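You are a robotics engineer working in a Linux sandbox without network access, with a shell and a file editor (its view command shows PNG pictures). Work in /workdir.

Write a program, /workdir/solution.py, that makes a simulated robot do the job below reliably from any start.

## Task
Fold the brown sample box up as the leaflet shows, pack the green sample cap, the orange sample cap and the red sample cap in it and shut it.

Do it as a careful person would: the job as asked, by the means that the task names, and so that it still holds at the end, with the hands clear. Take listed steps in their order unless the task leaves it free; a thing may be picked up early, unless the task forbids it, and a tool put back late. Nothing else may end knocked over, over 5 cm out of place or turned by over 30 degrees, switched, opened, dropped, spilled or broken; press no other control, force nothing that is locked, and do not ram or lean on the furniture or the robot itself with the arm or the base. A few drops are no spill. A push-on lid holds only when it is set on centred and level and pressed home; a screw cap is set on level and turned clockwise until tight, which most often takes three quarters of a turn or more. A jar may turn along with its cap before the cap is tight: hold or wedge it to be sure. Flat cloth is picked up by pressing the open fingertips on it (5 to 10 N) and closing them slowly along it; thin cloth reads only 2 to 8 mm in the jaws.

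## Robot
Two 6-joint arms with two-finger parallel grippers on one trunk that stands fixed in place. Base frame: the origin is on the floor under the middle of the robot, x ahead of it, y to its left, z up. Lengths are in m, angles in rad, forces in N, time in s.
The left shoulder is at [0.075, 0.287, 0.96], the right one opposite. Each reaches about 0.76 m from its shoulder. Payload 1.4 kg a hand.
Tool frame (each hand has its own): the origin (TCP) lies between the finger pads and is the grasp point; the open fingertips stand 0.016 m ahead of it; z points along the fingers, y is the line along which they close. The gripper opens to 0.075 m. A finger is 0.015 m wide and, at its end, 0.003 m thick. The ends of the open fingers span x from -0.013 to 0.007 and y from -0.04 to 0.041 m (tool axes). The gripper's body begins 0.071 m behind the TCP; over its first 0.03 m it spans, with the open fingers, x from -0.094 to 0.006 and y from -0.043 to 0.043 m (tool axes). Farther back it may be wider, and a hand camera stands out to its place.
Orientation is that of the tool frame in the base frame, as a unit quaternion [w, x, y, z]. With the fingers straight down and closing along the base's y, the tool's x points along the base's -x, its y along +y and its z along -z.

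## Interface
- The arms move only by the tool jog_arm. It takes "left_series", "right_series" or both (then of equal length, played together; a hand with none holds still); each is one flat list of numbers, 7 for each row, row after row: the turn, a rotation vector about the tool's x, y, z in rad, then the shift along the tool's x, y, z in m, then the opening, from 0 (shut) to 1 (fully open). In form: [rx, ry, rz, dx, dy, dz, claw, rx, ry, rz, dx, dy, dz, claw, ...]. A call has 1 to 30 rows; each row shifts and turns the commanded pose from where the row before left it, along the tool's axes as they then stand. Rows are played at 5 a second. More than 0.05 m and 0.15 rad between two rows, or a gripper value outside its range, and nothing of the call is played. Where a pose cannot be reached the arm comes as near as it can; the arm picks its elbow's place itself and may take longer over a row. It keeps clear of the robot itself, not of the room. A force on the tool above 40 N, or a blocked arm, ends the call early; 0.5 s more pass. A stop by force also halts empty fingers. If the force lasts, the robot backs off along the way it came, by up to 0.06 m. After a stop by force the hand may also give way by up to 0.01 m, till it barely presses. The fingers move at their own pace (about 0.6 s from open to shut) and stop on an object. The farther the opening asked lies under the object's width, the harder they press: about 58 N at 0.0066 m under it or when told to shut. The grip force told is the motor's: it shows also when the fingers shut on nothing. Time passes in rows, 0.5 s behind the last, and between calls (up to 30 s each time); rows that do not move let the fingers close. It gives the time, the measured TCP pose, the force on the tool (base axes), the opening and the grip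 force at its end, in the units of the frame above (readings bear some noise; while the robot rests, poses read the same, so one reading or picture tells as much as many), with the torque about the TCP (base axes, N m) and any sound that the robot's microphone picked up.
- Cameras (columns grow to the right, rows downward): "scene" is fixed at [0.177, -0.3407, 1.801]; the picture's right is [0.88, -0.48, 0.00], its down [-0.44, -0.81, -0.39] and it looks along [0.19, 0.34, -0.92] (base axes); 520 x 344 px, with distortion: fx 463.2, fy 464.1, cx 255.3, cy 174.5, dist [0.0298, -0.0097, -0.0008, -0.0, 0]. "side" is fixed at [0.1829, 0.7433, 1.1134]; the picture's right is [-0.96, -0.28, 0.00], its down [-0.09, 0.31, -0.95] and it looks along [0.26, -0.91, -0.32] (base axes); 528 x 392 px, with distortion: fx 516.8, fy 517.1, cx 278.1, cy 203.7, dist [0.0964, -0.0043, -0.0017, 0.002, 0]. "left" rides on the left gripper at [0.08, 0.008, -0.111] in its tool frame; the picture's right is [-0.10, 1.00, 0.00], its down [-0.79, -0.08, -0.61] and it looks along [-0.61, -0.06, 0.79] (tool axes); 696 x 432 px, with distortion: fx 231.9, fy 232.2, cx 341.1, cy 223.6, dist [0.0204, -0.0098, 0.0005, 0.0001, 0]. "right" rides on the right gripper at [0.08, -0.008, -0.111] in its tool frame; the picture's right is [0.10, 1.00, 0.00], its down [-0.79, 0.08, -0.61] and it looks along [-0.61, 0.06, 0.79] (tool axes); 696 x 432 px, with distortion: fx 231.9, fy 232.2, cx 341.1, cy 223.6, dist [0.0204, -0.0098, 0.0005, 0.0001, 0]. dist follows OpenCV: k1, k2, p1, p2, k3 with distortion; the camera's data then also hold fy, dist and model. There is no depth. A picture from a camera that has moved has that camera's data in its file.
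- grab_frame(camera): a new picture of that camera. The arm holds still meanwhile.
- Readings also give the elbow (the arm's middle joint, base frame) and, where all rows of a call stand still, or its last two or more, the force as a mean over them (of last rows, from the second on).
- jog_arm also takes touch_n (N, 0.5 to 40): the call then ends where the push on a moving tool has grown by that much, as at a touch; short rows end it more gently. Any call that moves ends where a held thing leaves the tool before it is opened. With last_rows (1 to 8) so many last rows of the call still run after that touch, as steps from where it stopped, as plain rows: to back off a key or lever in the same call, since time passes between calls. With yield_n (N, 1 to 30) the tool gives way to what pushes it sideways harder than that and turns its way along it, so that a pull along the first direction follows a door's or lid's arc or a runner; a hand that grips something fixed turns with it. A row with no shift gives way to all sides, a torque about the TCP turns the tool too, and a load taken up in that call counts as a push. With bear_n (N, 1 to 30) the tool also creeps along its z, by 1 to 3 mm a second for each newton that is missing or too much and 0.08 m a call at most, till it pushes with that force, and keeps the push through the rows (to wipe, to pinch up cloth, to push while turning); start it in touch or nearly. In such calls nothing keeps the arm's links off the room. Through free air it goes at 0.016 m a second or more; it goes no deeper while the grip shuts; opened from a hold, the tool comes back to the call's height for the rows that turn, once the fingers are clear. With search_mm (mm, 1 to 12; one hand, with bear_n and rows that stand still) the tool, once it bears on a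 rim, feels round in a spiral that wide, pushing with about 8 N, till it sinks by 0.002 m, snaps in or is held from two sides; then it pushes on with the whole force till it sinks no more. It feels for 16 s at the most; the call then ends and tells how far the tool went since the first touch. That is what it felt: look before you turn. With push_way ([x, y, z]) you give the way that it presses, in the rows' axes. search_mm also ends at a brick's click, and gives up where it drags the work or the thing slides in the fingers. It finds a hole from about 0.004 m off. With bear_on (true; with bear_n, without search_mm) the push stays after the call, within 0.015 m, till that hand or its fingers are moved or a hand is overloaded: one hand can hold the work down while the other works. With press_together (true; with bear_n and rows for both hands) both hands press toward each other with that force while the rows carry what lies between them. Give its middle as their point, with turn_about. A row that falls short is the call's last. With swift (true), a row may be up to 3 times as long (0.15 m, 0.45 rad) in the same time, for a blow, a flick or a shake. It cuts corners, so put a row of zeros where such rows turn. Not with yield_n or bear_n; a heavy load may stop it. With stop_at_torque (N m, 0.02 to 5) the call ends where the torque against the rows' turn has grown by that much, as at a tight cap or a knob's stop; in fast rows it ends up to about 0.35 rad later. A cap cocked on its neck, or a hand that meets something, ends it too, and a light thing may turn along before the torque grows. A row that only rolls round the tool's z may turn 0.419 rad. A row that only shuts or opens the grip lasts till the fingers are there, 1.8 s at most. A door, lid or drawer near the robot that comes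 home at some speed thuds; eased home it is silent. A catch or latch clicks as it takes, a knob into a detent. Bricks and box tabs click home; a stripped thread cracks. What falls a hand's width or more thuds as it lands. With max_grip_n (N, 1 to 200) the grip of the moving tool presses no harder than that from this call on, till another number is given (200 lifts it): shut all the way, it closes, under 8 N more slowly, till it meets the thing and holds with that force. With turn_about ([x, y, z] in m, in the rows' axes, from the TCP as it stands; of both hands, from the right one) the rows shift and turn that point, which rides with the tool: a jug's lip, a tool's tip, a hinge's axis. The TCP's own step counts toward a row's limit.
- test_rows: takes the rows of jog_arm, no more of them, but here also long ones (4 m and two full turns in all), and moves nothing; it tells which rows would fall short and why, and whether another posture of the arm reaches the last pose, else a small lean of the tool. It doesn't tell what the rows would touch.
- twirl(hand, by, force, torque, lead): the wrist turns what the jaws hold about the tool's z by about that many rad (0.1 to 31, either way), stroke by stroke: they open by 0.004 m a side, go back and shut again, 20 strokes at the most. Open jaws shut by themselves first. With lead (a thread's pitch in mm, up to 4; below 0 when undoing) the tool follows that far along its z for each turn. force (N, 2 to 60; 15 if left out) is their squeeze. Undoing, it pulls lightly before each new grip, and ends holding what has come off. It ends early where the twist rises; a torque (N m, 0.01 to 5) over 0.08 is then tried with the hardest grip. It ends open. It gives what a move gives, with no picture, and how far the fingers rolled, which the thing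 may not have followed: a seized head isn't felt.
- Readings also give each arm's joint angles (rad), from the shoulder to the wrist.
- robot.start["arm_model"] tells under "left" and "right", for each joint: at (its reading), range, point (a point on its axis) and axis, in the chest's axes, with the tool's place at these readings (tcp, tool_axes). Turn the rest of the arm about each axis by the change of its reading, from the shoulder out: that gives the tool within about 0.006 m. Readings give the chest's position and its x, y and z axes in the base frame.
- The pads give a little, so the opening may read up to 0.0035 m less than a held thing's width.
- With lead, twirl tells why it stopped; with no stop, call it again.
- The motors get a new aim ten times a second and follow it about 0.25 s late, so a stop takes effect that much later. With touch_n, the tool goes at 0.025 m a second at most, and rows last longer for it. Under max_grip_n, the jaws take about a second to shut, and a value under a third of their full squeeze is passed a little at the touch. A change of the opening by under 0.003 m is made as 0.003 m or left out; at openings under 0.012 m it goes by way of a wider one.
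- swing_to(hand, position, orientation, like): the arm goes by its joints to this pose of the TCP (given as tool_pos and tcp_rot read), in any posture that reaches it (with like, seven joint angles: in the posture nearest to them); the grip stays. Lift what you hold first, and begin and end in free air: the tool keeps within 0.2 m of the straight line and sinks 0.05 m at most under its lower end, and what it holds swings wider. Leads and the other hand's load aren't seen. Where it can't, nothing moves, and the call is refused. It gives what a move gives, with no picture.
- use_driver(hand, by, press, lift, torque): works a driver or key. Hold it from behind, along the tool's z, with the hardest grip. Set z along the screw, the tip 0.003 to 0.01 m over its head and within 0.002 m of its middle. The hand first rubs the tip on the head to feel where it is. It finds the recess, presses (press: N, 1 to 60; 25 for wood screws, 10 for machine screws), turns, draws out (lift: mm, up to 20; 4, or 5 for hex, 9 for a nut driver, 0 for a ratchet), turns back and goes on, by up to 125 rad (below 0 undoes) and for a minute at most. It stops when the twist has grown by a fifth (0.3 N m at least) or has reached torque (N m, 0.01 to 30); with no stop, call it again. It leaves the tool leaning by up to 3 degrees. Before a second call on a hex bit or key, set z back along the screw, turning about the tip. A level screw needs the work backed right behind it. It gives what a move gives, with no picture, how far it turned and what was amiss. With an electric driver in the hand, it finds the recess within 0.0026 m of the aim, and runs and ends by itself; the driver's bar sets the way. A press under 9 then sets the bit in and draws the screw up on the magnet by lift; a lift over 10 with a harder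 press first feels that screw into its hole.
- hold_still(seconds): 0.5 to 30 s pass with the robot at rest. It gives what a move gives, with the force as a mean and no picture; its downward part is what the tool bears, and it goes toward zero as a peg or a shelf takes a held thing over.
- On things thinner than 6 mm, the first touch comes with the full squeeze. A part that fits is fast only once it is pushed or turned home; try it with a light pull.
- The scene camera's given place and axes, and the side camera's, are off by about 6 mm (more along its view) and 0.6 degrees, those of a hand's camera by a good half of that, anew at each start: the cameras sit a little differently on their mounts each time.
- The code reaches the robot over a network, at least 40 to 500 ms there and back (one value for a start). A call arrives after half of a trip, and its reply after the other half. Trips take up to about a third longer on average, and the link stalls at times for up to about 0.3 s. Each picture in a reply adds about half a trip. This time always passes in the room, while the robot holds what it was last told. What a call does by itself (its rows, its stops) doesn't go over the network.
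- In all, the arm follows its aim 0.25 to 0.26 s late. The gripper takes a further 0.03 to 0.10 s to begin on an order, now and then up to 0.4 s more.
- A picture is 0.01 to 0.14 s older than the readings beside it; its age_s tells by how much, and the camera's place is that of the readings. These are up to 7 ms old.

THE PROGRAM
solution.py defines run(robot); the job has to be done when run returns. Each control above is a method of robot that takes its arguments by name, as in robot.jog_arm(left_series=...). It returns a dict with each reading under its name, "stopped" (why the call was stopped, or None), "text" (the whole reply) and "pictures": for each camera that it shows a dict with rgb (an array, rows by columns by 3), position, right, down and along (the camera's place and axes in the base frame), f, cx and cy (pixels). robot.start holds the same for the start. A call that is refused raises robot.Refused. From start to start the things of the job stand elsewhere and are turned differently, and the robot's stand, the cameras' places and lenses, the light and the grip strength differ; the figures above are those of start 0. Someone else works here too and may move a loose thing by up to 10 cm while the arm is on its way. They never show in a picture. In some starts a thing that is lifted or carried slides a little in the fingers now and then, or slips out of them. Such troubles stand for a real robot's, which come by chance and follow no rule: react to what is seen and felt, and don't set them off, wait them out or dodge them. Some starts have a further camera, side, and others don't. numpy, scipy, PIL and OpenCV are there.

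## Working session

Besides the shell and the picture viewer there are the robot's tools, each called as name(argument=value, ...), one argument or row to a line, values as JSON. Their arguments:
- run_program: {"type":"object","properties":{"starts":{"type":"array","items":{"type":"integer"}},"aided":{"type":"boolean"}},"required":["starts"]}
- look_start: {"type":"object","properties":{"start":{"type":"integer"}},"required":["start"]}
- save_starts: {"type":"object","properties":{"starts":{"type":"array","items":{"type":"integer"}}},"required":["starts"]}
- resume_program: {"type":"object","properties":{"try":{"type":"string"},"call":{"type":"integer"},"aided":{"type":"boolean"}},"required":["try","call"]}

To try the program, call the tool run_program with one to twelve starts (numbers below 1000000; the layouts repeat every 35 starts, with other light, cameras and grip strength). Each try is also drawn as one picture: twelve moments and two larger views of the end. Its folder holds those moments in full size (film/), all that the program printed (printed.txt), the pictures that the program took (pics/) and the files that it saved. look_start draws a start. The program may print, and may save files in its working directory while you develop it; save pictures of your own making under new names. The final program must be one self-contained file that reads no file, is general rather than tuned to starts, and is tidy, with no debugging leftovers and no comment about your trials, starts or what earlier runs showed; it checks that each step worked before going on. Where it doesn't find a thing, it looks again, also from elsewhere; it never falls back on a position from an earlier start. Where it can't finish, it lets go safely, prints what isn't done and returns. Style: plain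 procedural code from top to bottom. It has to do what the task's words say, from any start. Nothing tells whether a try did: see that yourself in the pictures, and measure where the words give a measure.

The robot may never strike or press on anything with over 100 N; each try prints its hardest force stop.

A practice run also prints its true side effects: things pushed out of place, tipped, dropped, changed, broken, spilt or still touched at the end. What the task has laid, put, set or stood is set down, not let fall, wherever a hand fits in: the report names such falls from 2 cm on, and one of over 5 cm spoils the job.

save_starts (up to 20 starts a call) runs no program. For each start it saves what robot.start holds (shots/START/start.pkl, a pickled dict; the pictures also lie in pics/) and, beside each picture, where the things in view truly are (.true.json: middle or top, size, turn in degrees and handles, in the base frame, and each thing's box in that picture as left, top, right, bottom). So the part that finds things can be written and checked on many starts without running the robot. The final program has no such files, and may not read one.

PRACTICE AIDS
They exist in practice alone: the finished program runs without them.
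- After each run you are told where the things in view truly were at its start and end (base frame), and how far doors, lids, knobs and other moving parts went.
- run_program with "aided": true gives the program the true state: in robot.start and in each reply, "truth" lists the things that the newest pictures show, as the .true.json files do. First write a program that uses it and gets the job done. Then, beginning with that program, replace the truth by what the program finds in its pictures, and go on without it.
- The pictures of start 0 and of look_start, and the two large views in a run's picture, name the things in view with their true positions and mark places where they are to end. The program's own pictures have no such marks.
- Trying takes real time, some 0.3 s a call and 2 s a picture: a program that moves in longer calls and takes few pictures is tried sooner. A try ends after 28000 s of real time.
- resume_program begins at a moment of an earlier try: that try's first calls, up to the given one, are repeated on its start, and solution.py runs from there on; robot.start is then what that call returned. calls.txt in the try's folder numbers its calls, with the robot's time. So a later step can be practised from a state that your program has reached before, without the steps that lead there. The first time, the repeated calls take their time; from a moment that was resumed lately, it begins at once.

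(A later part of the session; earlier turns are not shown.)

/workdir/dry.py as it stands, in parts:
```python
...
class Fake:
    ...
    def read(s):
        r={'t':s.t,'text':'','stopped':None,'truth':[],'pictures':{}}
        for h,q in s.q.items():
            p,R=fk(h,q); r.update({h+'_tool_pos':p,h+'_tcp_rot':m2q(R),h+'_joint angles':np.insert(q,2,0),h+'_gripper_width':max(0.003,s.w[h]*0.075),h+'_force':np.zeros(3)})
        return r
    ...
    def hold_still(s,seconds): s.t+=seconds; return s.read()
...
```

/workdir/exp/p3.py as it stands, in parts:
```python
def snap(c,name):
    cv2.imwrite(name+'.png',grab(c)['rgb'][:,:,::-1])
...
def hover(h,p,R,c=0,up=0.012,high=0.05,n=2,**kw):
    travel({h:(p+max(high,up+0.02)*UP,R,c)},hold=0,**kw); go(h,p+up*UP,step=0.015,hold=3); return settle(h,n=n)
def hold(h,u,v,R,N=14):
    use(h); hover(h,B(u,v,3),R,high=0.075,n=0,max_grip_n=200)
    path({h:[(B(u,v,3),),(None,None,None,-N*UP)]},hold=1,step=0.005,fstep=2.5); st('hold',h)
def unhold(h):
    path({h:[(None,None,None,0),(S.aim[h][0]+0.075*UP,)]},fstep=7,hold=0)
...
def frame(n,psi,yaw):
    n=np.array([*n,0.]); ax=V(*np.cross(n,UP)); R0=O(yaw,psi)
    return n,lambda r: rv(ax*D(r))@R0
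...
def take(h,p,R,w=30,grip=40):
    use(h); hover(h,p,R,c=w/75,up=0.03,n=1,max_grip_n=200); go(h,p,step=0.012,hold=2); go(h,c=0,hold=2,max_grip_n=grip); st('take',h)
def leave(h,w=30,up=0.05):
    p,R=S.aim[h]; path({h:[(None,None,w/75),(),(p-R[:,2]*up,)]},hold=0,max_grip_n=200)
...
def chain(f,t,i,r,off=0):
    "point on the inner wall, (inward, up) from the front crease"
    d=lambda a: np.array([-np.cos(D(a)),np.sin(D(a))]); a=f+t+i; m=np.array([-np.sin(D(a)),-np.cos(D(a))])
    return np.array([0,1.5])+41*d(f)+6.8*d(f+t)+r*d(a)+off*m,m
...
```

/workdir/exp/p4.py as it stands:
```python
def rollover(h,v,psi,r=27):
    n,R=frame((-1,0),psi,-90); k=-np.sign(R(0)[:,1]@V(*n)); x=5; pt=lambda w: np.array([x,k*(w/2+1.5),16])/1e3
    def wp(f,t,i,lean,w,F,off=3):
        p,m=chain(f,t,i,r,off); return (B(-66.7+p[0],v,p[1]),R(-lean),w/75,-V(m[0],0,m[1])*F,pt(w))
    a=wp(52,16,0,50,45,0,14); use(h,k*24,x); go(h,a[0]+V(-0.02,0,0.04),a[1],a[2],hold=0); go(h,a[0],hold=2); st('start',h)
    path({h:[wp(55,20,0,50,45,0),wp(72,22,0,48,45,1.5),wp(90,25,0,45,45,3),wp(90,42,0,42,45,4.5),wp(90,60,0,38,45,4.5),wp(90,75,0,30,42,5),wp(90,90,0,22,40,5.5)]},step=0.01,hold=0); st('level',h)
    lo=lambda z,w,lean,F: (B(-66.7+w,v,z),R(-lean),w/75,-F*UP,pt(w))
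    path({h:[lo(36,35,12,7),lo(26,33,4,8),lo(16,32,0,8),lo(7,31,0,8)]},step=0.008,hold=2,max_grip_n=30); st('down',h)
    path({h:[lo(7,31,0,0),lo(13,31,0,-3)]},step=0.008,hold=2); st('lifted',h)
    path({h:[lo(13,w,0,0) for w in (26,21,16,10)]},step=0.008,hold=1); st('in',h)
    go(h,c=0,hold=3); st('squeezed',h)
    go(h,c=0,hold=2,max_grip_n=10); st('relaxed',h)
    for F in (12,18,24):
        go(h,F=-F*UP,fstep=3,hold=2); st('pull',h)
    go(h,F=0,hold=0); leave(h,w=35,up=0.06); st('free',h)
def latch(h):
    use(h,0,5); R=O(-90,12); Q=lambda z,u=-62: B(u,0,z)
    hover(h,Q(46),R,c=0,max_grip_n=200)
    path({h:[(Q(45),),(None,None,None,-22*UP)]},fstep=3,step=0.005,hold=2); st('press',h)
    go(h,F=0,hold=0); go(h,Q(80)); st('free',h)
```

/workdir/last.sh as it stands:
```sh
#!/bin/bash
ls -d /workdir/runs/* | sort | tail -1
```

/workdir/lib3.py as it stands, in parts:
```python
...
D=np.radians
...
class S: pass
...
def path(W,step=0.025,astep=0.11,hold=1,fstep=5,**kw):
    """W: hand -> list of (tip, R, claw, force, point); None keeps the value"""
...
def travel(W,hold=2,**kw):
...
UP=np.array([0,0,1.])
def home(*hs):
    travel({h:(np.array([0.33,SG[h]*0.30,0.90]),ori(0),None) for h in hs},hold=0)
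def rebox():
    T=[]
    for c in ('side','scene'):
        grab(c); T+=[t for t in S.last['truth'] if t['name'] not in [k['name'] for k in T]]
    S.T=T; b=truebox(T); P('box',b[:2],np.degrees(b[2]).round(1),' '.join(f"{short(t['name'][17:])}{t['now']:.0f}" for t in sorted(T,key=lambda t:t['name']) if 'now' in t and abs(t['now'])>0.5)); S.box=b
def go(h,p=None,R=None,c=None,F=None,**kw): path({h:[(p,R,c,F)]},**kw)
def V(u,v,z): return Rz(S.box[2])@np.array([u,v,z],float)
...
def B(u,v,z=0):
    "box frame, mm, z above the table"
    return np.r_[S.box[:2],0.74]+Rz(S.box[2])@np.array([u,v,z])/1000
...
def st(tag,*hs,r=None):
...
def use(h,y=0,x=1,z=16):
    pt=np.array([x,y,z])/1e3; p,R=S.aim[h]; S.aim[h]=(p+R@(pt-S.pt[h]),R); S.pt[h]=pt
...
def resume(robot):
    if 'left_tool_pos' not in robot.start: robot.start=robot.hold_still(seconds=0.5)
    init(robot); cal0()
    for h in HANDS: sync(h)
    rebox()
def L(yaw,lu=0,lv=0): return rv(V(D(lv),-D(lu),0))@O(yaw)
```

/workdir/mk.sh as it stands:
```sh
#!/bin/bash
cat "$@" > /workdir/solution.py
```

resume_program(
  try="040_start0",
  call=306,
  aided=true,
)

```text
start 0: the program ran to its end; ended at 920 s after 119 calls; force stops 0; side effects: none; picture: runs/041_start0/film.png
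truly, at the start (base frame, m): brown sample box middle [0.378, 0.014, 0.741], turned -88.0 degrees; sample cap middle [0.31, 0.229, 0.753], turned -104.0 degrees; brown sample box inside top [0.38, 0.014, 0.743], turned -88.0 degrees; sample cap middle [0.351, -0.22, 0.753], turned 77.0 degrees; sample cap middle [0.515, -0.219, 0.753], turned 14.0 degrees; brown sample box left front ear middle [0.285, 0.133, 0.741], turned to 0.0 degrees (shut 90.0, open 0.0); brown sample box wall top middle [0.267, 0.01, 0.741], turned to -0.0 degrees (shut 90.0, open 0.0); brown sample box inner wall middle [0.244, 0.009, 0.741], turned to 0.0 degrees (shut 90.0, open 0.0); brown sample box front wall middle [0.291, 0.011, 0.741], turned to -0.0 degrees (shut 90.0, open 0.0); brown sample box left side middle [0.374, 0.136, 0.741], turned to 0.0 degrees (shut 90.0, open 0.0); brown sample box right front ear middle [0.294, -0.111, 0.741], turned to 0.0 degrees (shut 90.0, open 0.0); brown sample box left back ear middle [0.46, 0.139, 0.741], turned to 0.0 degrees (shut 90.0, open 0.0); brown sample box back wall middle [0.465, 0.017, 0.741], turned to -0.0 degrees (shut 90.0, open 0.0); brown sample box right side middle [0.383, -0.108, 0.741], turned to 0.0 degrees (shut 90.0, open 0.0); brown sample box right back ear middle [0.469, -0.104, 0.741], turned to 0.0 degrees (shut 90.0, open 0.0); brown sample box left lid wing middle [0.546, 0.133, 0.741], turned to 0.0 degrees (shut 90.0, open 0.0)
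truly, at the end (base frame, m): brown sample box middle [0.385, -0.003, 0.742], turned 9.0 degrees; sample cap middle [0.248, 0.419, 0.753], turned -133.0 degrees; brown sample box inside top [0.384, -0.001, 0.743], turned 9.0 degrees; sample cap middle [0.226, -0.33, 0.753], turned 57.0 degrees; sample cap middle [0.308, -0.353, 0.753], turned 5.0 degrees; brown sample box lid flap middle [0.35, 0.225, 0.758], turned to 89.4 degrees (shut 90.0, open 0.0); brown sample box lid middle [0.36, 0.164, 0.742], turned to 0.0 degrees (shut 90.0, open 0.0); brown sample box left lid wing middle [0.263, 0.153, 0.757], turned to 90.0 degrees (shut 90.0, open 0.0); brown sample box right lid wing middle [0.455, 0.181, 0.757], turned to 89.4 degrees (shut 90.0, open 0.0); brown sample box left front ear middle [0.319, -0.077, 0.762], turned to 89.5 degrees (shut 90.0, open 0.0); brown sample box back wall middle [0.372, 0.083, 0.742], turned to -0.0 degrees (shut 90.0, open 0.0); brown sample box wall top middle [0.394, -0.066, 0.783], turned to 86.9 degrees (shut 90.0, open 0.0); brown sample box front wall middle [0.395, -0.069, 0.762], turned to 89.3 degrees (shut 90.0, open 0.0); brown sample box left back ear middle [0.297, 0.05, 0.762], turned to 83.4 degrees (shut 90.0, open 0.0); brown sample box inner wall middle [0.394, -0.062, 0.763], turned to 92.0 degrees (shut 90.0, open 0.0); brown sample box right back ear middle [0.453, 0.073, 0.762], turned to 85.0 degrees (shut 90.0, open 0.0)
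truly, parts that move: brown sample box left front ear turns from 90 (shut) to 0 (open) degrees: 0 at the start, 0 to 91 on the way, 89.5 at the end; brown sample box wall top turns from 90 (shut) to 0 (open) degrees: -0 at the start, -0 to 97.8 on the way, 86.9 at the end; brown sample box inner wall turns from 90 (shut) to 0 (open) degrees: 0 at the start, -1 to 108.7 on the way, 92 at the end; brown sample box front wall turns from 90 (shut) to 0 (open) degrees: -0 at the start, -0.4 to 90.6 on the way, 89.3 at the end; brown sample box left side turns from 90 (shut) to 0 (open) degrees: 0 at the start, 0 to 90.1 on the way, 88.8 at the end; brown sample box right front ear turns from 90 (shut) to 0 (open) degrees: 0 at the start, 0 to 90.2 on the way, 89.5 at the end; brown sample box left back ear turns from 90 (shut) to 0 (open) degrees: 0 at the start, 0 to 84.4 on the way, 83.4 at the end; brown sample box back wall turns from 90 (shut) to 0 (open) degrees: -0 at the start, -0.2 to 0.6 on the way, -0 at the end
```

```bash
cd /workdir; cat $(./last.sh)/out.txt | sed 's/ LBE[0-9]*//; s/ RBE[0-9]*//; s/ r\[[^]]*\] w/ w/' | cut -c1-170
```

```text
box [ 0.3144 -0.0888] 1.5 LS88 RFE90 RLW90 RS88 WT1
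take       t690 r[  3.  -99.7  23.4] e[3.  2.3 1.4] w2 g36 F[ 1. -1.  2.] LFE91 RFE90 RLW90 RS90 WT1 box[0. 0.] -0.1
carried    t695 r[   6.7 -111.5   38.4] e[ 6.7 -9.5 14.4] w2 g36 F[-6. -4.  1.] LFE91 LF1 RFE90 RLW90 RS88 WT1 box[ 2. -9.] -0.6 z9 tilt5
box [ 0.3847 -0.0096] 98.3 LFE91 LLW90 LF1 RLW90 WT1
press      t710 r[-91.3  10.5   1.5] e[-2.8  0.5 -1.5] w72 g0 F[ 0.  3. 19.] LFE91 LS88 LF1 RFE90 RS89 WT1 box[0. 0.] -0.0
pinch      t712 r[-92.9  10.8   1. ] e[-4.4  0.8 -2. ] w61 g8 F[-3. -2. 18.] LFE91 LS88 LF1 RFE90 RS89 WT1 box[-4. -0.] 0.1
rolled     t715 r[-94.2  10.   -0.9] e[-5.7 -0.  -3.9] w39 g0 F[-2. -5. 16.] IW-1 LFE90 LS88 LF1 RFE90 RS89 WT11 box[ 0. -0.] 0.5
up         t718 r[-92.8  11.9  50. ] e[-4.3  1.9 -3. ] w74 g0 F[4. 2. 0.] IW-1 LFE90 LS88 LF1 RFE90 RS89 WT11 box[2. 0.] 0.1
box [ 0.3843 -0.008 ] 98.2 IW-1 LFE90 LLW90 LF1 RLW90 WT11
press      t732 r[-90.3  11.9   1.4] e[-1.8  1.9 -1.6] w71 g0 F[-0.  4. 18.] IW-1 LFE90 LS88 LF1 RFE90 RS89 WT11 box[-0. -0.] 0.2
pinch      t733 r[-93.   12.2   1.1] e[-4.5  2.2 -1.9] w60 g7 F[-3. -2. 18.] IW-1 LFE90 LS88 LF1 RFE90 RS89 WT11 box[-5.  0.] 0.2
rolled     t736 r[-97.1  11.7   1.5] e[-8.6  1.7 -1.5] w48 g4 F[-2. -6. 16.] IW11 LFE90 LS88 LF1 RFE90 RS89 WT42 box[-1. -0.] 0.3
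up         t738 r[-95.6   9.5  52. ] e[-7.1 -0.5 -1. ] w75 g0 F[ 4.  3. -0.] LFE90 LS88 LF1 RFE90 RS88 WT14 box[ 7. -0.] 0.0
box [ 0.3833 -0.0013] 98.3 LFE90 LLW90 LF1 RLW90 WT14
press      t752 r[-90.8  10.8   2.3] e[-2.3  0.8 -0.7] w71 g0 F[-3.  3. 20.] LFE90 LS88 LF1 RFE90 RS88 WT14 box[-0. -0.] -0.0
pinch      t754 r[-93.5  11.2   1.4] e[-5.   1.2 -1.6] w60 g5 F[-3. -1. 18.] LFE90 LS88 LF1 RFE89 RS88 WT14 box[-4. -0.] 0.3
rolled     t756 r[-97.   11.    1.4] e[-8.5  1.  -1.6] w47 g3 F[-1. -5. 15.] IW11 LFE90 LS88 LF1 RFE89 RS88 WT43 box[-1. -1.] 0.3
up         t759 r[-95.8   8.3  51.9] e[-7.3 -1.7 -1.1] w75 g0 F[ 4.  2. -1.] LFE90 LLW90 LS88 LF1 RFE89 RS88 WT18 box[ 5. -1.] -0.0
box [0.3833 0.0037] 98.3 LFE90 LLW90 LF1 RLW90 WT18
hold       t770 l[ 27.  -20.8   2.2] e[ 2.   4.2 -0.8] w0 g44 F[-1.  2. 20.] LFE90 LS88 RFE89 RLW90 RS88 WT18 box[-0. -0.] -0.0
before     t778 r[-161.8   15.7    5.6] e[ 0.9  3.7 -1.4] w30 g0 F[ 2. -1. -3.] LFE90 LS88 RFE89 RS88 WT18 box[-0. -0.] -0.0
fork       t781 r[-133.6   11.     4.7] e[-0.9 -1.   0.2] w30 g0 F[ 3. -1. -3.] LFE90 LS88 RFE89 RS88 WT18 box[-0. -0.] -0.0
grip       t783 r[-129.3   11.2   15. ] e[ 3.4 -0.8 10.5] w2 g58 F[-2.  3.  4.] IW5 LFE90 LS88 RFE89 RS88 WT20 box[-0.  0.] -0.0
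up         t787 r[-60.3  12.   66.8] e[-0.9 -0.   3.1] w2 g58 F[-1. -7.  3.] FW85 IW-1 LFE90 LS88 RFE89 RS88 WT20 box[-0.  1.] -0.7
back       t797 r[-102.4   10.4   56.1] e[-4.5 -1.6  0.5] w2 g58 F[ 1.  1. -0.] FW48 IW2 LFE90 LS88 RFE89 RS88 WT21 box[-1.  1.] -0.4
free       t799 r[-112.    17.5  100.6] e[ 0.8 -8.4  5. ] w30 g0 F[ 2.  1. -0.] FW48 IW1 LFE90 LS88 RFE89 RS88 WT19 box[-1.  1.] -0.4
start      t803 r[-116.4    1.1   61.1] e[1.2 1.1 1.2] w45 g0 F[ 1. -1.  1.] FW48 IW1 LFE90 LS88 RFE89 RS88 WT19 box[-1.  1.] -0.4
level      t807 r[-33.1   4.8  44.6] e[-0.2  4.8 -0.9] w39 g1 F[-4. -2.  5.] FW91 IW11 LFE90 LS88 RFE90 RS88 WT78 box[-1.  1.] -0.4
down       t810 r[-35.5   3.6   2.4] e[ 0.2  3.6 -4.6] w30 g3 F[-1.  0.  7.] FW90 IW50 LFE90 LS90 RFE90 RS90 WT98 box[-1.  1.] -0.4
lifted     t812 r[-34.2   2.    4.9] e[ 1.5  2.  -8.1] w31 g5 F[ 3.  2. -7.] FW90 IW50 LFE90 LS90 RFE90 RS90 WT97 box[-1.  1.] -0.4
in         t814 r[-53.7   1.3   5.9] e[ 3.   1.3 -7.1] w16 g18 F[4. 2. 0.] BW1 FW89 IW95 LFE90 LS89 RFE90 RS90 WT75 box[-1.  0.] -0.4
squeezed   t816 r[-56.8   1.7   5.5] e[-0.1  1.7 -7.5] w8 g38 F[ 3.  3. -0.] FW90 IW109 LFE90 LS88 RFE90 RS88 WT72 box[-1.  1.] -0.4
relaxed    t817 r[-56.8   1.7   5.5] e[-0.1  1.7 -7.5] w8 g38 F[ 3.  2. -1.] FW90 IW109 LFE90 LS88 RFE90 RS88 WT72 box[-1.  1.] -0.6
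pull       t819 r[-57.8   2.8   4.6] e[-1.1  2.8 -8.4] w8 g39 F[3. 2. 4.] FW90 IW109 LFE90 LS88 RFE90 RS88 WT72 box[-1.  1.] -0.6
pull       t821 r[-57.9   3.    4. ] e[-1.2  3.  -9. ] w8 g39 F[ 3.  3. 12.] FW90 IW109 LFE90 LS88 RFE90 RS88 WT72 box[-1.  1.] -0.6
pull       t822 r[-58.7   3.6   3.6] e[-2.   3.6 -9.4] w8 g38 F[ 1.  2. 17.] FW90 IW108 LFE90 LS88 RFE90 RS88 WT72 box[-1.  1.] -0.6
free       t827 r[-53.6  12.3  69. ] e[ 3.1 -0.1 -2.7] w35 g0 F[ 0. -2. -2.] FW90 IW104 LFE90 LS88 RFE90 RS88 WT75 box[-1.  1.] -0.6
  !! 835.5 ['heard: click, click']
press      t836 r[-63.8   2.5  42.2] e[-1.8  2.5 -2.8] w0 g44 F[-1. -0. 25.] FW90 IW93 LFE90 LS89 RFE90 RS89 WT86 box[-1.  1.] -0.6
free       t839 r[-62.8   0.4  80.3] e[-0.8  0.4  0.3] w0 g44 F[-1. -1. -2.] FW89 IW92 LFE90 LS89 RFE90 RS89 WT87 box[-2.  1.] -0.4
box [0.3823 0.003 ] 98.2 FW89 IW92 LFE90 LLW90 LF1 RLW90 WT87
press      t857 l[199.2  -0.7   1.6] e[ 2.7 -0.7 -1.4] w72 g0 F[ 2. -3. 19.] LFE90 LLW90 LS89 LF1 RLW90 RS89 WT87 box[-0.  0.] -0.2
pinch      t859 l[202.7  -1.    1.4] e[ 6.2 -1.  -1.6] w61 g13 F[-3.  1. 17.] LFE90 LLW90 LS89 RLW90 RS89 WT87 box[ 3. -0.] -0.3
rolled     t861 l[198.9  -1.4   0.4] e[ 2.4 -1.4 -2.6] w41 g0 F[-3.  3. 16.] IW92 LLW90 LS89 LF7 RLW90 RS89 WT87 box[ 4. -0.] -0.5
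up         t864 l[199.6  -0.9  52.4] e[ 3.1 -0.9 -0.6] w75 g0 F[ 3. -1.  0.] LFE90 LLW90 LS89 LF7 RLW90 RS89 WT87 box[ 3. -0.] -0.2
box [0.382 0.006] 97.8 FW89 IW92 LFE90 LLW90 LF7 RLW90 WT87
press      t873 l[199.5   0.2   1.7] e[ 3.   0.2 -1.3] w71 g0 F[ 0. -3. 19.] LFE90 LLW90 LS89 LF7 RLW90 RS89 WT87 box[-0. -0.] 0.2
pinch      t875 l[202.9  -0.    1.3] e[ 6.4 -0.  -1.7] w60 g11 F[-3.  1. 18.] LFE90 LLW90 LS89 LF7 RLW90 RS89 WT87 box[ 3. -0.] 0.1
rolled     t877 l[204.5  -0.5   2. ] e[ 8.  -0.5 -1. ] w47 g5 F[-3.  4. 15.] IW92 LLW90 LS89 LF65 RLW89 RS89 WT87 box[ 2. -0.] 0.1
up         t880 l[200.5  -1.2  52.3] e[ 4.  -1.2 -0.7] w75 g0 F[ 4. -2. -0.] LFE90 LLW90 LS89 LF29 RLW89 RS89 WT87 box[-6. -0.] 0.2
box [0.383 0.   ] 97.8 FW89 IW92 LFE90 LLW90 LF29 RFE90 RLW89 WT87
before     t891 l[269.1  -8.    6.9] e[-1.4  2.  -0.1] w30 g0 F[-0. -1. -2.] FW89 IW92 LFE90 LLW90 LF29 RLW89 WT87 box[0. 0.] 0.0
fork       t893 l[252.9 -10.    3.8] e[ 1.4 -0.  -0.7] w30 g0 F[ 2.  3. -3.] LFE90 LLW90 LS89 LF29 RLW89 RS89 WT87 box[-0. -0.] 0.2
grip       t896 l[247.2 -10.4  12.6] e[-4.3 -0.4  8.1] w2 g57 F[-1. -3.  4.] LFE90 LLW90 LS89 LF24 RLW89 RS89 WT87 box[0. 0.] 0.1
over       t902 l[273.4 -11.5  15.3] e[-0.3 -1.5  3.4] w2 g58 F[-2.  3.  3.] IW92 LLW90 LS89 LF151 RLW89 RS89 WT87 box[62. -3.] 1.3
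back       t915 l[229.2 -11.   23.7] e[-1.3 -1.   1.7] w2 g58 F[ 4. -2. -2.] LFE90 LLW90 LS89 LF90 RLW89 RS89 WT87 box[-2. -2.] 1.0
free       t917 l[225.3 -15.4  63.1] e[-5.2 -5.4  1.1] w30 g0 F[ 0. -1. -1.] LFE90 LLW90 LS89 LF89 RLW89 RS89 WT87 box[-3. -1.] 0.7
box [ 0.385 -0.003] 98.6 FW89 IW92 LFE90 LLW90 LF89 RLW89 WT87
```

```bash
cd /workdir; tail -3 runs/041_start0/calls.txt; cat >> exp/p4.py <<'EOF'
def dr(a): return np.array([np.cos(D(a)),0,np.sin(D(a))])
def lidpt(b,l,s,d=0,v=0): return B(*(np.array([66.6,v,1.5])+41*dr(b)+s*dr(b+l)+d*dr(b+l+90)))
def holdtop(h,N=15):
    use(h,0,3); p=B(-62.5,0,44); hover(h,p,L(-90,35,-10),c=0,max_grip_n=200)
    path({h:[(p,),(None,None,None,-N*UP)]},hold=1,step=0.005,fstep=2.5); go(h,F=V(2.5,0,-N)); st('hold',h)
def lidup(h,top=58,psi=20):
    n,R=frame((1,0),psi,-90); v=-10
    take(h,lidpt(0,0,123,20,v),R(0),w=40)
    path({h:[(lidpt(b,0,123,20,v),R(0.85*b)) for b in np.linspace(8,top,6)]},hold=2); st('lifted',h)
    S.r=S.robot.hold_still(seconds=3)
    path({h:[(lidpt(b,0,123,20,v),R(0.85*b)) for b in np.linspace(top,0.56*top,3)]},hold=1); st('back',h); leave(h,w=40,up=0.04); st('free',h)
def lidpush(h,A0,A1,s=90,psi=25,step=15):
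    n,R=frame((1,0),psi,-90); use(h,0,4)
    def wp(a,d=-3,F=1.5): b=min(a,90); return (lidpt(b,a-b,s,d),R(-np.interp(a,[30,90,135,180],[66,55,30,10])),0,V(*dr(a+90))*F)
    if A0<100:
        p,Ra=wp(A0,-15)[:2]; far=p-Ra[:,2]*0.06
        travel({h:(far+0.08*UP,Ra,0)},hold=0); path({h:[(far,),(p,)]},hold=2); st('behind',h)
    for a in np.arange(A0,A1,step):
        path({h:[wp(x) for x in np.linspace(a,min(a+step,A1),4)[1:]]},hold=1,step=0.012); st(f'A{min(a+step,A1)}',h)
    return wp
EOF
cat > exp/e32.py <<'EOF'
def run(robot):
    resume(robot)
    holdtop('right'); lidup('left'); wp=lidpush('left',30,120,step=30); snap('side','a120'); lidpush('left',120,160,step=10); snap('side','a160'); snap('left','l160')
    lidpush('left',160,180,step=5); snap('side','a180')
    go('left',F=-6*UP,hold=2); st('press','left'); go('left',F=-12*UP,hold=2); st('press','left'); S.r=S.robot.hold_still(seconds=8)
    unhold('left'); st('free','left'); unhold('right'); home('left','right'); rebox()
EOF
./mk.sh lib3.py exp/p3.py exp/p4.py exp/e32.py; python3 dry.py 0.385 -0.003 98.6 -v
```

```text
423 918.3 s jog_arm
424 918.7 s grab_frame
425 919.3 s grab_frame
hold       t10 arms 341 plate 114 table 56 joint 31
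take       t18 arms 263 plate 63 table 56 joint 36
['run:316', 'lidup:302'] left joint limit [0.3726 0.1458 0.884 ] [ 42.8386  46.6632  70.2004  88.7564 133.0325  50.7837]
```

```bash
cd /workdir; sed -i "s/def lidup(h,top=58,psi=20)/def lidup(h,top=55,psi=30)/; s/0.85\*b/0.8*b/g" exp/p4.py; ./mk.sh lib3.py exp/p3.py exp/p4.py exp/e32.py; python3 dry.py 0.385 -0.003 98.6 -v
```

```text
hold       t10 arms 341 plate 114 table 56 joint 31
take       t18 arms 265 plate 49 table 50 joint 30
lifted     t22 arms 83 plate 49 table 56 joint 9
back       t28 arms 83 plate 80 table 56 joint 9
free       t30 arms 174 plate 80 table 56 joint 38
behind     t37 arms 190 plate 12 table 46 joint 19
A60        t40 arms 222 plate 47 table 56 joint 19
A90        t42 arms 159 plate 72 table 56 joint 23
A120       t45 arms 110 plate 92 table 56 joint 32
A130       t47 arms 95 plate 98 table 56 joint 47
A140       t49 arms 83 plate 96 table 56 joint 53
A150       t51 arms 74 plate 92 table 56 joint 59
A160       t53 arms 68 plate 88 table 56 joint 64
A165       t55 arms 65 plate 86 table 56 joint 66
A170       t57 arms 60 plate 84 table 56 joint 66
A175       t59 arms 55 plate 83 table 56 joint 66
A180       t61 arms 49 plate 82 table 56 joint 64
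press      t63 arms 51 plate 75 table 56 joint 63
press      t65 arms 53 plate 65 table 56 joint 60
free       t75 arms 48 plate 66 table 56 joint 51
end        t81 arms 28 plate 113 table 57 joint 22
dry ok 81
```

resume_program(
  try="041_start0",
  call=423,
  aided=true,
)

```text
start 0: the program ran to its end; ended at 1005 s after 44 calls; force stops 0; side effects: none; picture: runs/042_start0/film.png
truly, at the start (base frame, m): brown sample box middle [0.378, 0.014, 0.741], turned -88.0 degrees; sample cap middle [0.31, 0.229, 0.753], turned -104.0 degrees; brown sample box inside top [0.38, 0.014, 0.743], turned -88.0 degrees; sample cap middle [0.351, -0.22, 0.753], turned 77.0 degrees; sample cap middle [0.515, -0.219, 0.753], turned 14.0 degrees; brown sample box left front ear middle [0.285, 0.133, 0.741], turned to 0.0 degrees (shut 90.0, open 0.0); brown sample box wall top middle [0.267, 0.01, 0.741], turned to -0.0 degrees (shut 90.0, open 0.0); brown sample box inner wall middle [0.244, 0.009, 0.741], turned to 0.0 degrees (shut 90.0, open 0.0); brown sample box front wall middle [0.291, 0.011, 0.741], turned to -0.0 degrees (shut 90.0, open 0.0); brown sample box left side middle [0.374, 0.136, 0.741], turned to 0.0 degrees (shut 90.0, open 0.0); brown sample box right front ear middle [0.294, -0.111, 0.741], turned to 0.0 degrees (shut 90.0, open 0.0); brown sample box left back ear middle [0.46, 0.139, 0.741], turned to 0.0 degrees (shut 90.0, open 0.0); brown sample box back wall middle [0.465, 0.017, 0.741], turned to -0.0 degrees (shut 90.0, open 0.0); brown sample box right side middle [0.383, -0.108, 0.741], turned to 0.0 degrees (shut 90.0, open 0.0); brown sample box right back ear middle [0.469, -0.104, 0.741], turned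 to 0.0 degrees (shut 90.0, open 0.0); brown sample box left lid wing middle [0.546, 0.133, 0.741], turned to 0.0 degrees (shut 90.0, open 0.0)
truly, at the end (base frame, m): brown sample box middle [0.382, -0.002, 0.741], turned 8.0 degrees; sample cap middle [0.248, 0.419, 0.753], turned -133.0 degrees; brown sample box inside top [0.382, 0.0, 0.743], turned 8.0 degrees; sample cap middle [0.226, -0.33, 0.753], turned 57.0 degrees; sample cap middle [0.308, -0.353, 0.753], turned 5.0 degrees; brown sample box lid flap middle [0.352, 0.221, 0.79], turned to 89.5 degrees (shut 90.0, open 0.0); brown sample box lid middle [0.36, 0.164, 0.762], turned to -2.2 degrees (shut 90.0, open 0.0); brown sample box left lid wing middle [0.264, 0.151, 0.778], turned to 89.9 degrees (shut 90.0, open 0.0); brown sample box right lid wing middle [0.456, 0.177, 0.778], turned to 89.3 degrees (shut 90.0, open 0.0); brown sample box wall top middle [0.394, -0.092, 0.777], turned to 54.5 degrees (shut 90.0, open 0.0); brown sample box inner wall middle [0.392, -0.071, 0.784], turned to 64.3 degrees (shut 90.0, open 0.0); brown sample box left front ear middle [0.315, -0.074, 0.763], turned to 91.2 degrees (shut 90.0, open 0.0); brown sample box front wall middle [0.393, -0.08, 0.758], turned to 51.9 degrees (shut 90.0, open 0.0); brown sample box back wall middle [0.371, 0.084, 0.746], turned to 12.9 degrees (shut 90.0, open 0.0); brown sample box left back ear middle [0.296, 0.053, 0.762], turned to 84.4 degrees (shut 90.0, open 0.0); brown sample box right back ear middle [0.452, 0.073, 0.762], turned to 86.0 degrees (shut 90.0, open 0.0)
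truly, parts that move: brown sample box left front ear turns from 90 (shut) to 0 (open) degrees: 0 at the start, 0 to 99.3 on the way, 91.2 at the end; brown sample box wall top turns from 90 (shut) to 0 (open) degrees: -0 at the start, -0 to 97.8 on the way, 54.5 at the end; brown sample box inner wall turns from 90 (shut) to 0 (open) degrees: 0 at the start, -1.7 to 109.4 on the way, 64.3 at the end; brown sample box front wall turns from 90 (shut) to 0 (open) degrees: -0 at the start, -0.3 to 90.6 on the way, 51.9 at the end; brown sample box left side turns from 90 (shut) to 0 (open) degrees: 0 at the start, 0 to 91.6 on the way, 88.7 at the end; brown sample box right front ear turns from 90 (shut) to 0 (open) degrees: 0 at the start, 0 to 98 on the way, 90.4 at the end; brown sample box left back ear turns from 90 (shut) to 0 (open) degrees: 0 at the start, 0 to 84.5 on the way, 84.4 at the end; brown sample box back wall turns from 90 (shut) to 0 (open) degrees: -0 at the start, -0.2 to 40.7 on the way, 12.9 at the end
```

```bash
cd /workdir; cat $(./last.sh)/out.txt | sed 's/ LBE[0-9]*//; s/ RBE[0-9]*//; s/ [LR]FE[0-9]*//g; s/ r\[[^]]*\] w/ w/' | cut -c1-170
```

```text
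box [ 0.383 -0.003] 98.6 FW51 IW64 LLW90 LF88 RLW89 WT54
hold       t933 r[-62.7   2.2  42.3] e[-0.2  2.2 -1.7] w0 g45 F[ 2. -4. 19.] FW49 IW67 LS90 LF88 RS90 WT57 box[0. 0.] -0.4
take       t943 l[231.5  -9.   21.5] e[0.9 1.  0. ] w2 g37 F[-0. -0.  2.] FW50 IW67 LLW90 LS90 LF90 RLW89 RS90 WT57 box[0. 0.] -0.4
lifted     t946 l[150.  -10.8 152.3] e[ 5.7 -0.8  5. ] w2 g37 F[-3.  6. -0.] BW41 FW51 IW67 LLW90 LS90 lid14 LF79 RLW89 RS90 WT57 box[ 1. -0.] -0.4 z3 tilt2
back       t952 l[203.8  -4.7 103.9] e[6.6 5.3 1.2] w2 g37 F[ 2. -4.  0.] BW25 FW52 IW67 LLW90 LS90 lid3 LF87 RLW89 RS90 WT57 box[3. 2.] 1.0 z2 tilt2
free       t954 l[179.2   6.6 136. ] e[-3.6 -3.4  1.9] w40 g0 F[-0.  0. -2.] FW52 IW67 LLW90 LS90 LF87 RLW89 RS91 WT57 box[3. 2.] 1.0
behind     t961 l[187.3  -1.6  56.5] e[-0.2 -1.6  2.4] w0 g42 F[-2.  2.  3.] BW11 FW52 IW67 LLW90 LS91 lid-3 LF94 RLW89 RS91 WT57 box[ 2. -1.] -0.4
A60        t964 l[132.5  -2.1 123. ] e[-2.2 -2.1  9.5] w0 g42 F[-1.  1. -4.] BW13 FW52 IW67 LLW90 LS91 lid-2 LF90 RLW89 RS91 WT57 box[ 2. -1.] -0.4
A90        t966 l[ 67.2   1.5 139.5] e[-2.4  1.5  7. ] w0 g42 F[-2.  2. -1.] BW13 FW53 IW67 LLW90 LS91 lid-2 RS91 WT57 box[ 2. -1.] -0.6
A120       t968 l[ 22.2   2.6 125. ] e[-2.   2.6  3.1] w0 g42 F[-3.  3. -1.] BW13 FW53 IW67 LLW90 LS91 lid-2 RS91 WT57 box[ 2. -1.] -0.6
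A130       t971 l[ 10.3   1.5 114.8] e[-0.7  1.5  1.5] w0 g42 F[-4.  4.  0.] BW13 FW53 IW67 LS91 lid-2 RS91 WT57 box[ 2. -1.] -0.6
A140       t972 l[ -0.5   1.4 104.4] e[-0.1  1.4  1.7] w0 g42 F[-3.  4. -0.] BW13 FW53 IW67 LS91 lid-2 RS91 WT57 box[ 2. -1.] -0.6
A150       t974 l[-7.6  2.5 89.2] e[ 2.2  2.5 -0.9] w0 g42 F[-3.  4.  1.] BW13 FW53 IW67 LS91 lid-2 RS91 WT57 box[ 2. -1.] -0.6
A160       t976 l[-12.9   2.   75.4] e[ 4.1  2.  -0.7] w0 g42 F[-3.  5. -0.] BW13 FW53 IW67 LS91 lid-2 RS91 WT57 box[ 2. -1.] -0.6
A165       t979 l[-15.5   2.9  68. ] e[ 4.1  2.9 -0.7] w0 g42 F[-3.  4.  0.] BW13 FW53 IW67 LS91 lid-2 RS91 WT57 box[ 2. -1.] -0.6
A170       t980 l[-16.5   2.5  59.6] e[ 5.   2.5 -1.5] w0 g42 F[-3.  5.  1.] BW13 FW53 IW67 LS91 lid-2 RS91 WT57 box[ 2. -1.] -0.6
A175       t982 l[-18.    3.4  51.7] e[ 4.8  3.4 -1.7] w0 g42 F[-4.  4.  1.] BW13 FW53 IW67 LS91 lid-2 RS91 WT57 box[ 2. -1.] -0.6
A180       t984 l[-16.4   3.2  43.6] e[ 7.   3.2 -1.9] w0 g42 F[-4.  5.  0.] BW13 FW54 IW67 LS91 lid-2 RS91 WT57 box[ 2. -1.] -0.6
press      t986 l[-6.4 10.9 31.4] e[ 17.   10.9 -14.1] w0 g42 F[-1.  2.  1.] BW13 FW54 IW67 LS91 lid-2 RS91 WT57 box[ 2. -1.] -0.6
press      t988 l[11.2 24.8 12.7] e[ 34.6  24.8 -32.8] w0 g42 F[0. 1. 1.] BW13 FW54 IW67 LS91 lid-2 RS91 WT57 box[ 2. -1.] -0.6
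free       t998 l[-22.   -0.2 120.4] e[ 1.4 -0.2 -0.1] w0 g42 F[ 0.  1. -2.] BW13 FW54 IW67 LS92 lid-2 RS92 WT57 box[ 2. -1.] -0.6
box [ 0.382 -0.002] 97.8 BW13 FW52 IW64 LLW90 lid-2 LF90 RLW89 WT54
```

```bash
cd /workdir
python3 - <<'EOF'
s=open('exp/p4.py').read()
a=s.index("def rollover"); b=s.index("def latch")
s=s[:a]+'''def rollover(h,v,psi,r=27,fresh=True):
    n,R=frame((-1,0),psi,-90); k=-np.sign(R(0)[:,1]@V(*n)); x=5; pt=lambda w: np.array([x,k*(w/2+1.5),16])/1e3
    def wp(f,t,i,lean,w,F,off=3):
        p,m=chain(f,t,i,r,off); return (B(-66.7+p[0],v,p[1]),R(-lean),w/75,-V(m[0],0,m[1])*F,pt(w))
    if fresh:
        a=wp(52,16,0,50,45,0,14); use(h,k*24,x); go(h,a[0]+V(-0.02,0,0.04),a[1],a[2],hold=0); go(h,a[0],hold=2); st('start',h)
        path({h:[wp(55,20,0,50,45,0),wp(72,22,0,48,45,1.5),wp(90,25,0,45,45,3),wp(90,42,0,42,45,4.5),wp(90,60,0,38,45,4.5),wp(90,75,0,30,42,5),wp(90,90,0,22,40,5.5)]},step=0.01,hold=0); st('level',h)
    else:
        use(h,k*23,x); hover(h,B(-70,v,52),R(-35),c=43/75,up=0,max_grip_n=200); st('start',h)
        path({h:[(B(-50,v,54),R(-30),None,V(2,0,0)),(B(-31,v,48),R(-24),41/75,V(3,0,0),pt(41))]},step=0.01,hold=1); st('level',h)
    lo=lambda z,w,lean,F: (B(-66.7+w,v,z),R(-lean),w/75,-F*UP,pt(w))
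    path({h:[lo(36,35,12,7),lo(26,33,4,8),lo(18,31,0,7),lo(14,29,0,6.5)]},step=0.008,hold=2,max_grip_n=60); st('down',h)
    path({h:[lo(13,w,0,6) for w in (25,21,16,10)]},step=0.008,hold=1); st('in',h)
    go(h,c=0,hold=3); st('squeezed',h)
    go(h,c=0,hold=3,max_grip_n=9); st('relaxed',h)
    for F in (12,18,24):
        go(h,F=-F*UP,fstep=3,hold=2); st('pull',h)
    go(h,F=0,hold=0); leave(h,w=35,up=0.06); st('free',h)
'''+s[b:]
open('exp/p4.py','w').write(s)
EOF
cat > exp/e33.py <<'EOF'
def run(robot):
    resume(robot)
    hold('left',25,-25,L(-110,-38,-8),N=16)
    rollover('right',0,12,fresh=False); latch('right'); home('right'); unhold('left'); home('left'); rebox()
EOF
./mk.sh lib3.py exp/p3.py exp/p4.py exp/e33.py; python3 dry.py 0.385 -0.003 98.6 | grep -v "table 8"; cat > show.sh <<'EOF'
#!/bin/bash
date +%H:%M; cat $(./last.sh)/out.txt | sed 's/ [LR]BE[0-9]*//g; s/ [LR]FE[0-9]*//g; s/ [LR]S[89][0-9]//g; s/ r\[[^]]*\] w/ w/; s/  */ /g' | cut -c1-170
EOF
chmod +x show.sh
```

```text
dry ok 56
```

resume_program(
  try="041_start0",
  call=423,
  aided=true,
)

```text
start 0: the program ran to its end; ended at 979 s after 33 calls; force stops 0; side effects: none; picture: runs/043_start0/film.png
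truly, at the start (base frame, m): brown sample box middle [0.378, 0.014, 0.741], turned -88.0 degrees; sample cap middle [0.31, 0.229, 0.753], turned -104.0 degrees; brown sample box inside top [0.38, 0.014, 0.743], turned -88.0 degrees; sample cap middle [0.351, -0.22, 0.753], turned 77.0 degrees; sample cap middle [0.515, -0.219, 0.753], turned 14.0 degrees; brown sample box left front ear middle [0.285, 0.133, 0.741], turned to 0.0 degrees (shut 90.0, open 0.0); brown sample box wall top middle [0.267, 0.01, 0.741], turned to -0.0 degrees (shut 90.0, open 0.0); brown sample box inner wall middle [0.244, 0.009, 0.741], turned to 0.0 degrees (shut 90.0, open 0.0); brown sample box front wall middle [0.291, 0.011, 0.741], turned to -0.0 degrees (shut 90.0, open 0.0); brown sample box left side middle [0.374, 0.136, 0.741], turned to 0.0 degrees (shut 90.0, open 0.0); brown sample box right front ear middle [0.294, -0.111, 0.741], turned to 0.0 degrees (shut 90.0, open 0.0); brown sample box left back ear middle [0.46, 0.139, 0.741], turned to 0.0 degrees (shut 90.0, open 0.0); brown sample box back wall middle [0.465, 0.017, 0.741], turned to -0.0 degrees (shut 90.0, open 0.0); brown sample box right side middle [0.383, -0.108, 0.741], turned to 0.0 degrees (shut 90.0, open 0.0); brown sample box right back ear middle [0.469, -0.104, 0.741], turned to 0.0 degrees (shut 90.0, open 0.0); brown sample box left lid wing middle [0.546, 0.133, 0.741], turned to 0.0 degrees (shut 90.0, open 0.0)
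truly, at the end (base frame, m): brown sample box middle [0.384, -0.005, 0.741], turned 8.0 degrees; sample cap middle [0.248, 0.419, 0.753], turned -133.0 degrees; brown sample box inside top [0.384, -0.003, 0.743], turned 8.0 degrees; sample cap middle [0.226, -0.33, 0.753], turned 57.0 degrees; sample cap middle [0.308, -0.353, 0.753], turned 5.0 degrees; brown sample box lid flap middle [0.351, 0.224, 0.758], turned to 88.1 degrees (shut 90.0, open 0.0); brown sample box lid middle [0.36, 0.163, 0.742], turned to -0.0 degrees (shut 90.0, open 0.0); brown sample box right lid wing middle [0.456, 0.179, 0.757], turned to 89.3 degrees (shut 90.0, open 0.0); brown sample box left lid wing middle [0.263, 0.151, 0.757], turned to 89.9 degrees (shut 90.0, open 0.0); brown sample box left front ear middle [0.318, -0.079, 0.762], turned to 89.5 degrees (shut 90.0, open 0.0); brown sample box wall top middle [0.393, -0.068, 0.783], turned to 88.4 degrees (shut 90.0, open 0.0); brown sample box back wall middle [0.372, 0.081, 0.742], turned to 0.0 degrees (shut 90.0, open 0.0); brown sample box front wall middle [0.394, -0.071, 0.762], turned to 89.3 degrees (shut 90.0, open 0.0); brown sample box inner wall middle [0.393, -0.064, 0.763], turned to 90.6 degrees (shut 90.0, open 0.0); brown sample box right back ear middle [0.452, 0.071, 0.762], turned to 85.0 degrees (shut 90.0, open 0.0); brown sample box left back ear middle [0.297, 0.049, 0.762], turned to 83.3 degrees (shut 90.0, open 0.0)
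truly, parts that move: brown sample box left front ear turns from 90 (shut) to 0 (open) degrees: 0 at the start, 0 to 89.8 on the way, 89.5 at the end; brown sample box wall top turns from 90 (shut) to 0 (open) degrees: -0 at the start, -0 to 88.4 on the way, 88.4 at the end; brown sample box inner wall turns from 90 (shut) to 0 (open) degrees: 0 at the start, 0 to 109.9 on the way, 90.6 at the end; brown sample box front wall turns from 90 (shut) to 0 (open) degrees: -0 at the start, -0 to 90.4 on the way, 89.3 at the end; brown sample box left side turns from 90 (shut) to 0 (open) degrees: 0 at the start, 0 to 89.2 on the way, 88.9 at the end; brown sample box right front ear turns from 90 (shut) to 0 (open) degrees: 0 at the start, 0 to 89.8 on the way, 89.5 at the end; brown sample box left back ear turns from 90 (shut) to 0 (open) degrees: 0 at the start, 0 to 83.3 on the way, 83.3 at the end; brown sample box back wall turns from 90 (shut) to 0 (open) degrees: -0 at the start, -0 to 0.1 on the way, 0 at the end
```

```bash
cd /workdir; ./show.sh
```

```text
06:47
box [ 0.383 -0.003] 98.6 FW51 IW64 LLW90 LF88 RLW89 WT54
hold t930 l[ 27.7 -20.1 2.1] e[ 2.7 4.9 -0.9] w0 g45 F[-4. 2. 21.] FW51 IW64 WT54 box[-1. -0.] -0.4
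start t937 r[-70.6 2.4 49.8] e[-0.6 2.4 -2.2] w43 g0 F[-0. 0. -1.] FW51 IW64 WT54 box[-1. -0.] -0.4
level t939 r[-29.5 -0.9 52.8] e[ 1.5 -0.9 4.8] w40 g0 F[-4. -4. 2.] FW87 IW64 WT54 box[-1. -0.] -0.4
down t942 r[-39.8 3.5 2.4] e[ -2.1 3.5 -11.6] w29 g0 F[-2. -1. 3.] FW86 IW86 WT66 box[-1. -0.] -0.4
 !! 944.2 ['stopped in row 5 (right hand): the held thing left the tool; the commanded pose is now the measured one']
in t944 r[-58.1 1.9 3.3] e[0. 0. 0.] w9 g6 F[-1. 1. 2.] FW90 IW109 WT71 box[-2. -0.] -0.4
squeezed t946 r[-58.1 1.9 3.3] e[0. 0. 0.] w8 g58 F[-1. -0. 0.] FW90 IW110 WT70 box[-2. -0.] -0.4
relaxed t948 r[-58.3 2.4 3.3] e[-0.2 0.5 -0. ] w9 g13 F[-1. -1. 0.] FW90 IW109 WT71 box[-2. -0.] -0.4
pull t950 r[-59.2 3.3 2.4] e[-1.1 1.3 -0.9] w9 g13 F[ 0. 1. 11.] FW90 IW109 WT71 box[-2. -0.] -0.4
pull t952 r[-59.4 3.6 2.2] e[-1.3 1.7 -1.1] w9 g13 F[ 1. 1. 17.] FW90 IW108 WT72 box[-2. -0.] -0.4
pull t953 r[-59.6 4.1 1.8] e[-1.6 2.2 -1.5] w9 g13 F[ 0. 1. 23.] FW90 IW107 WT74 box[-2. -0.] -0.4
free t957 r[-59.7 8.1 63.9] e[-2.2 -6. 1.9] w35 g0 F[-0. -1. -2.] FW90 IW104 WT74 box[-2. -0.] -0.4
 !! 967.4 ['heard: click, click']
press t967 r[-63.9 2.5 42.6] e[-1.9 2.5 -2.4] w0 g44 F[-2. 0. 23.] FW90 IW92 WT88 box[-2. -1.] -0.3
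free t971 r[-60.8 -3.6 83.5] e[ 1.2 -3.6 3.5] w0 g44 F[ 0. 0. -1.] FW89 IW91 WT88 box[-2. -1.] -0.3
box [ 0.384 -0.005] 98.6 FW89 IW91 LLW90 LF88 RLW89 WT88
```

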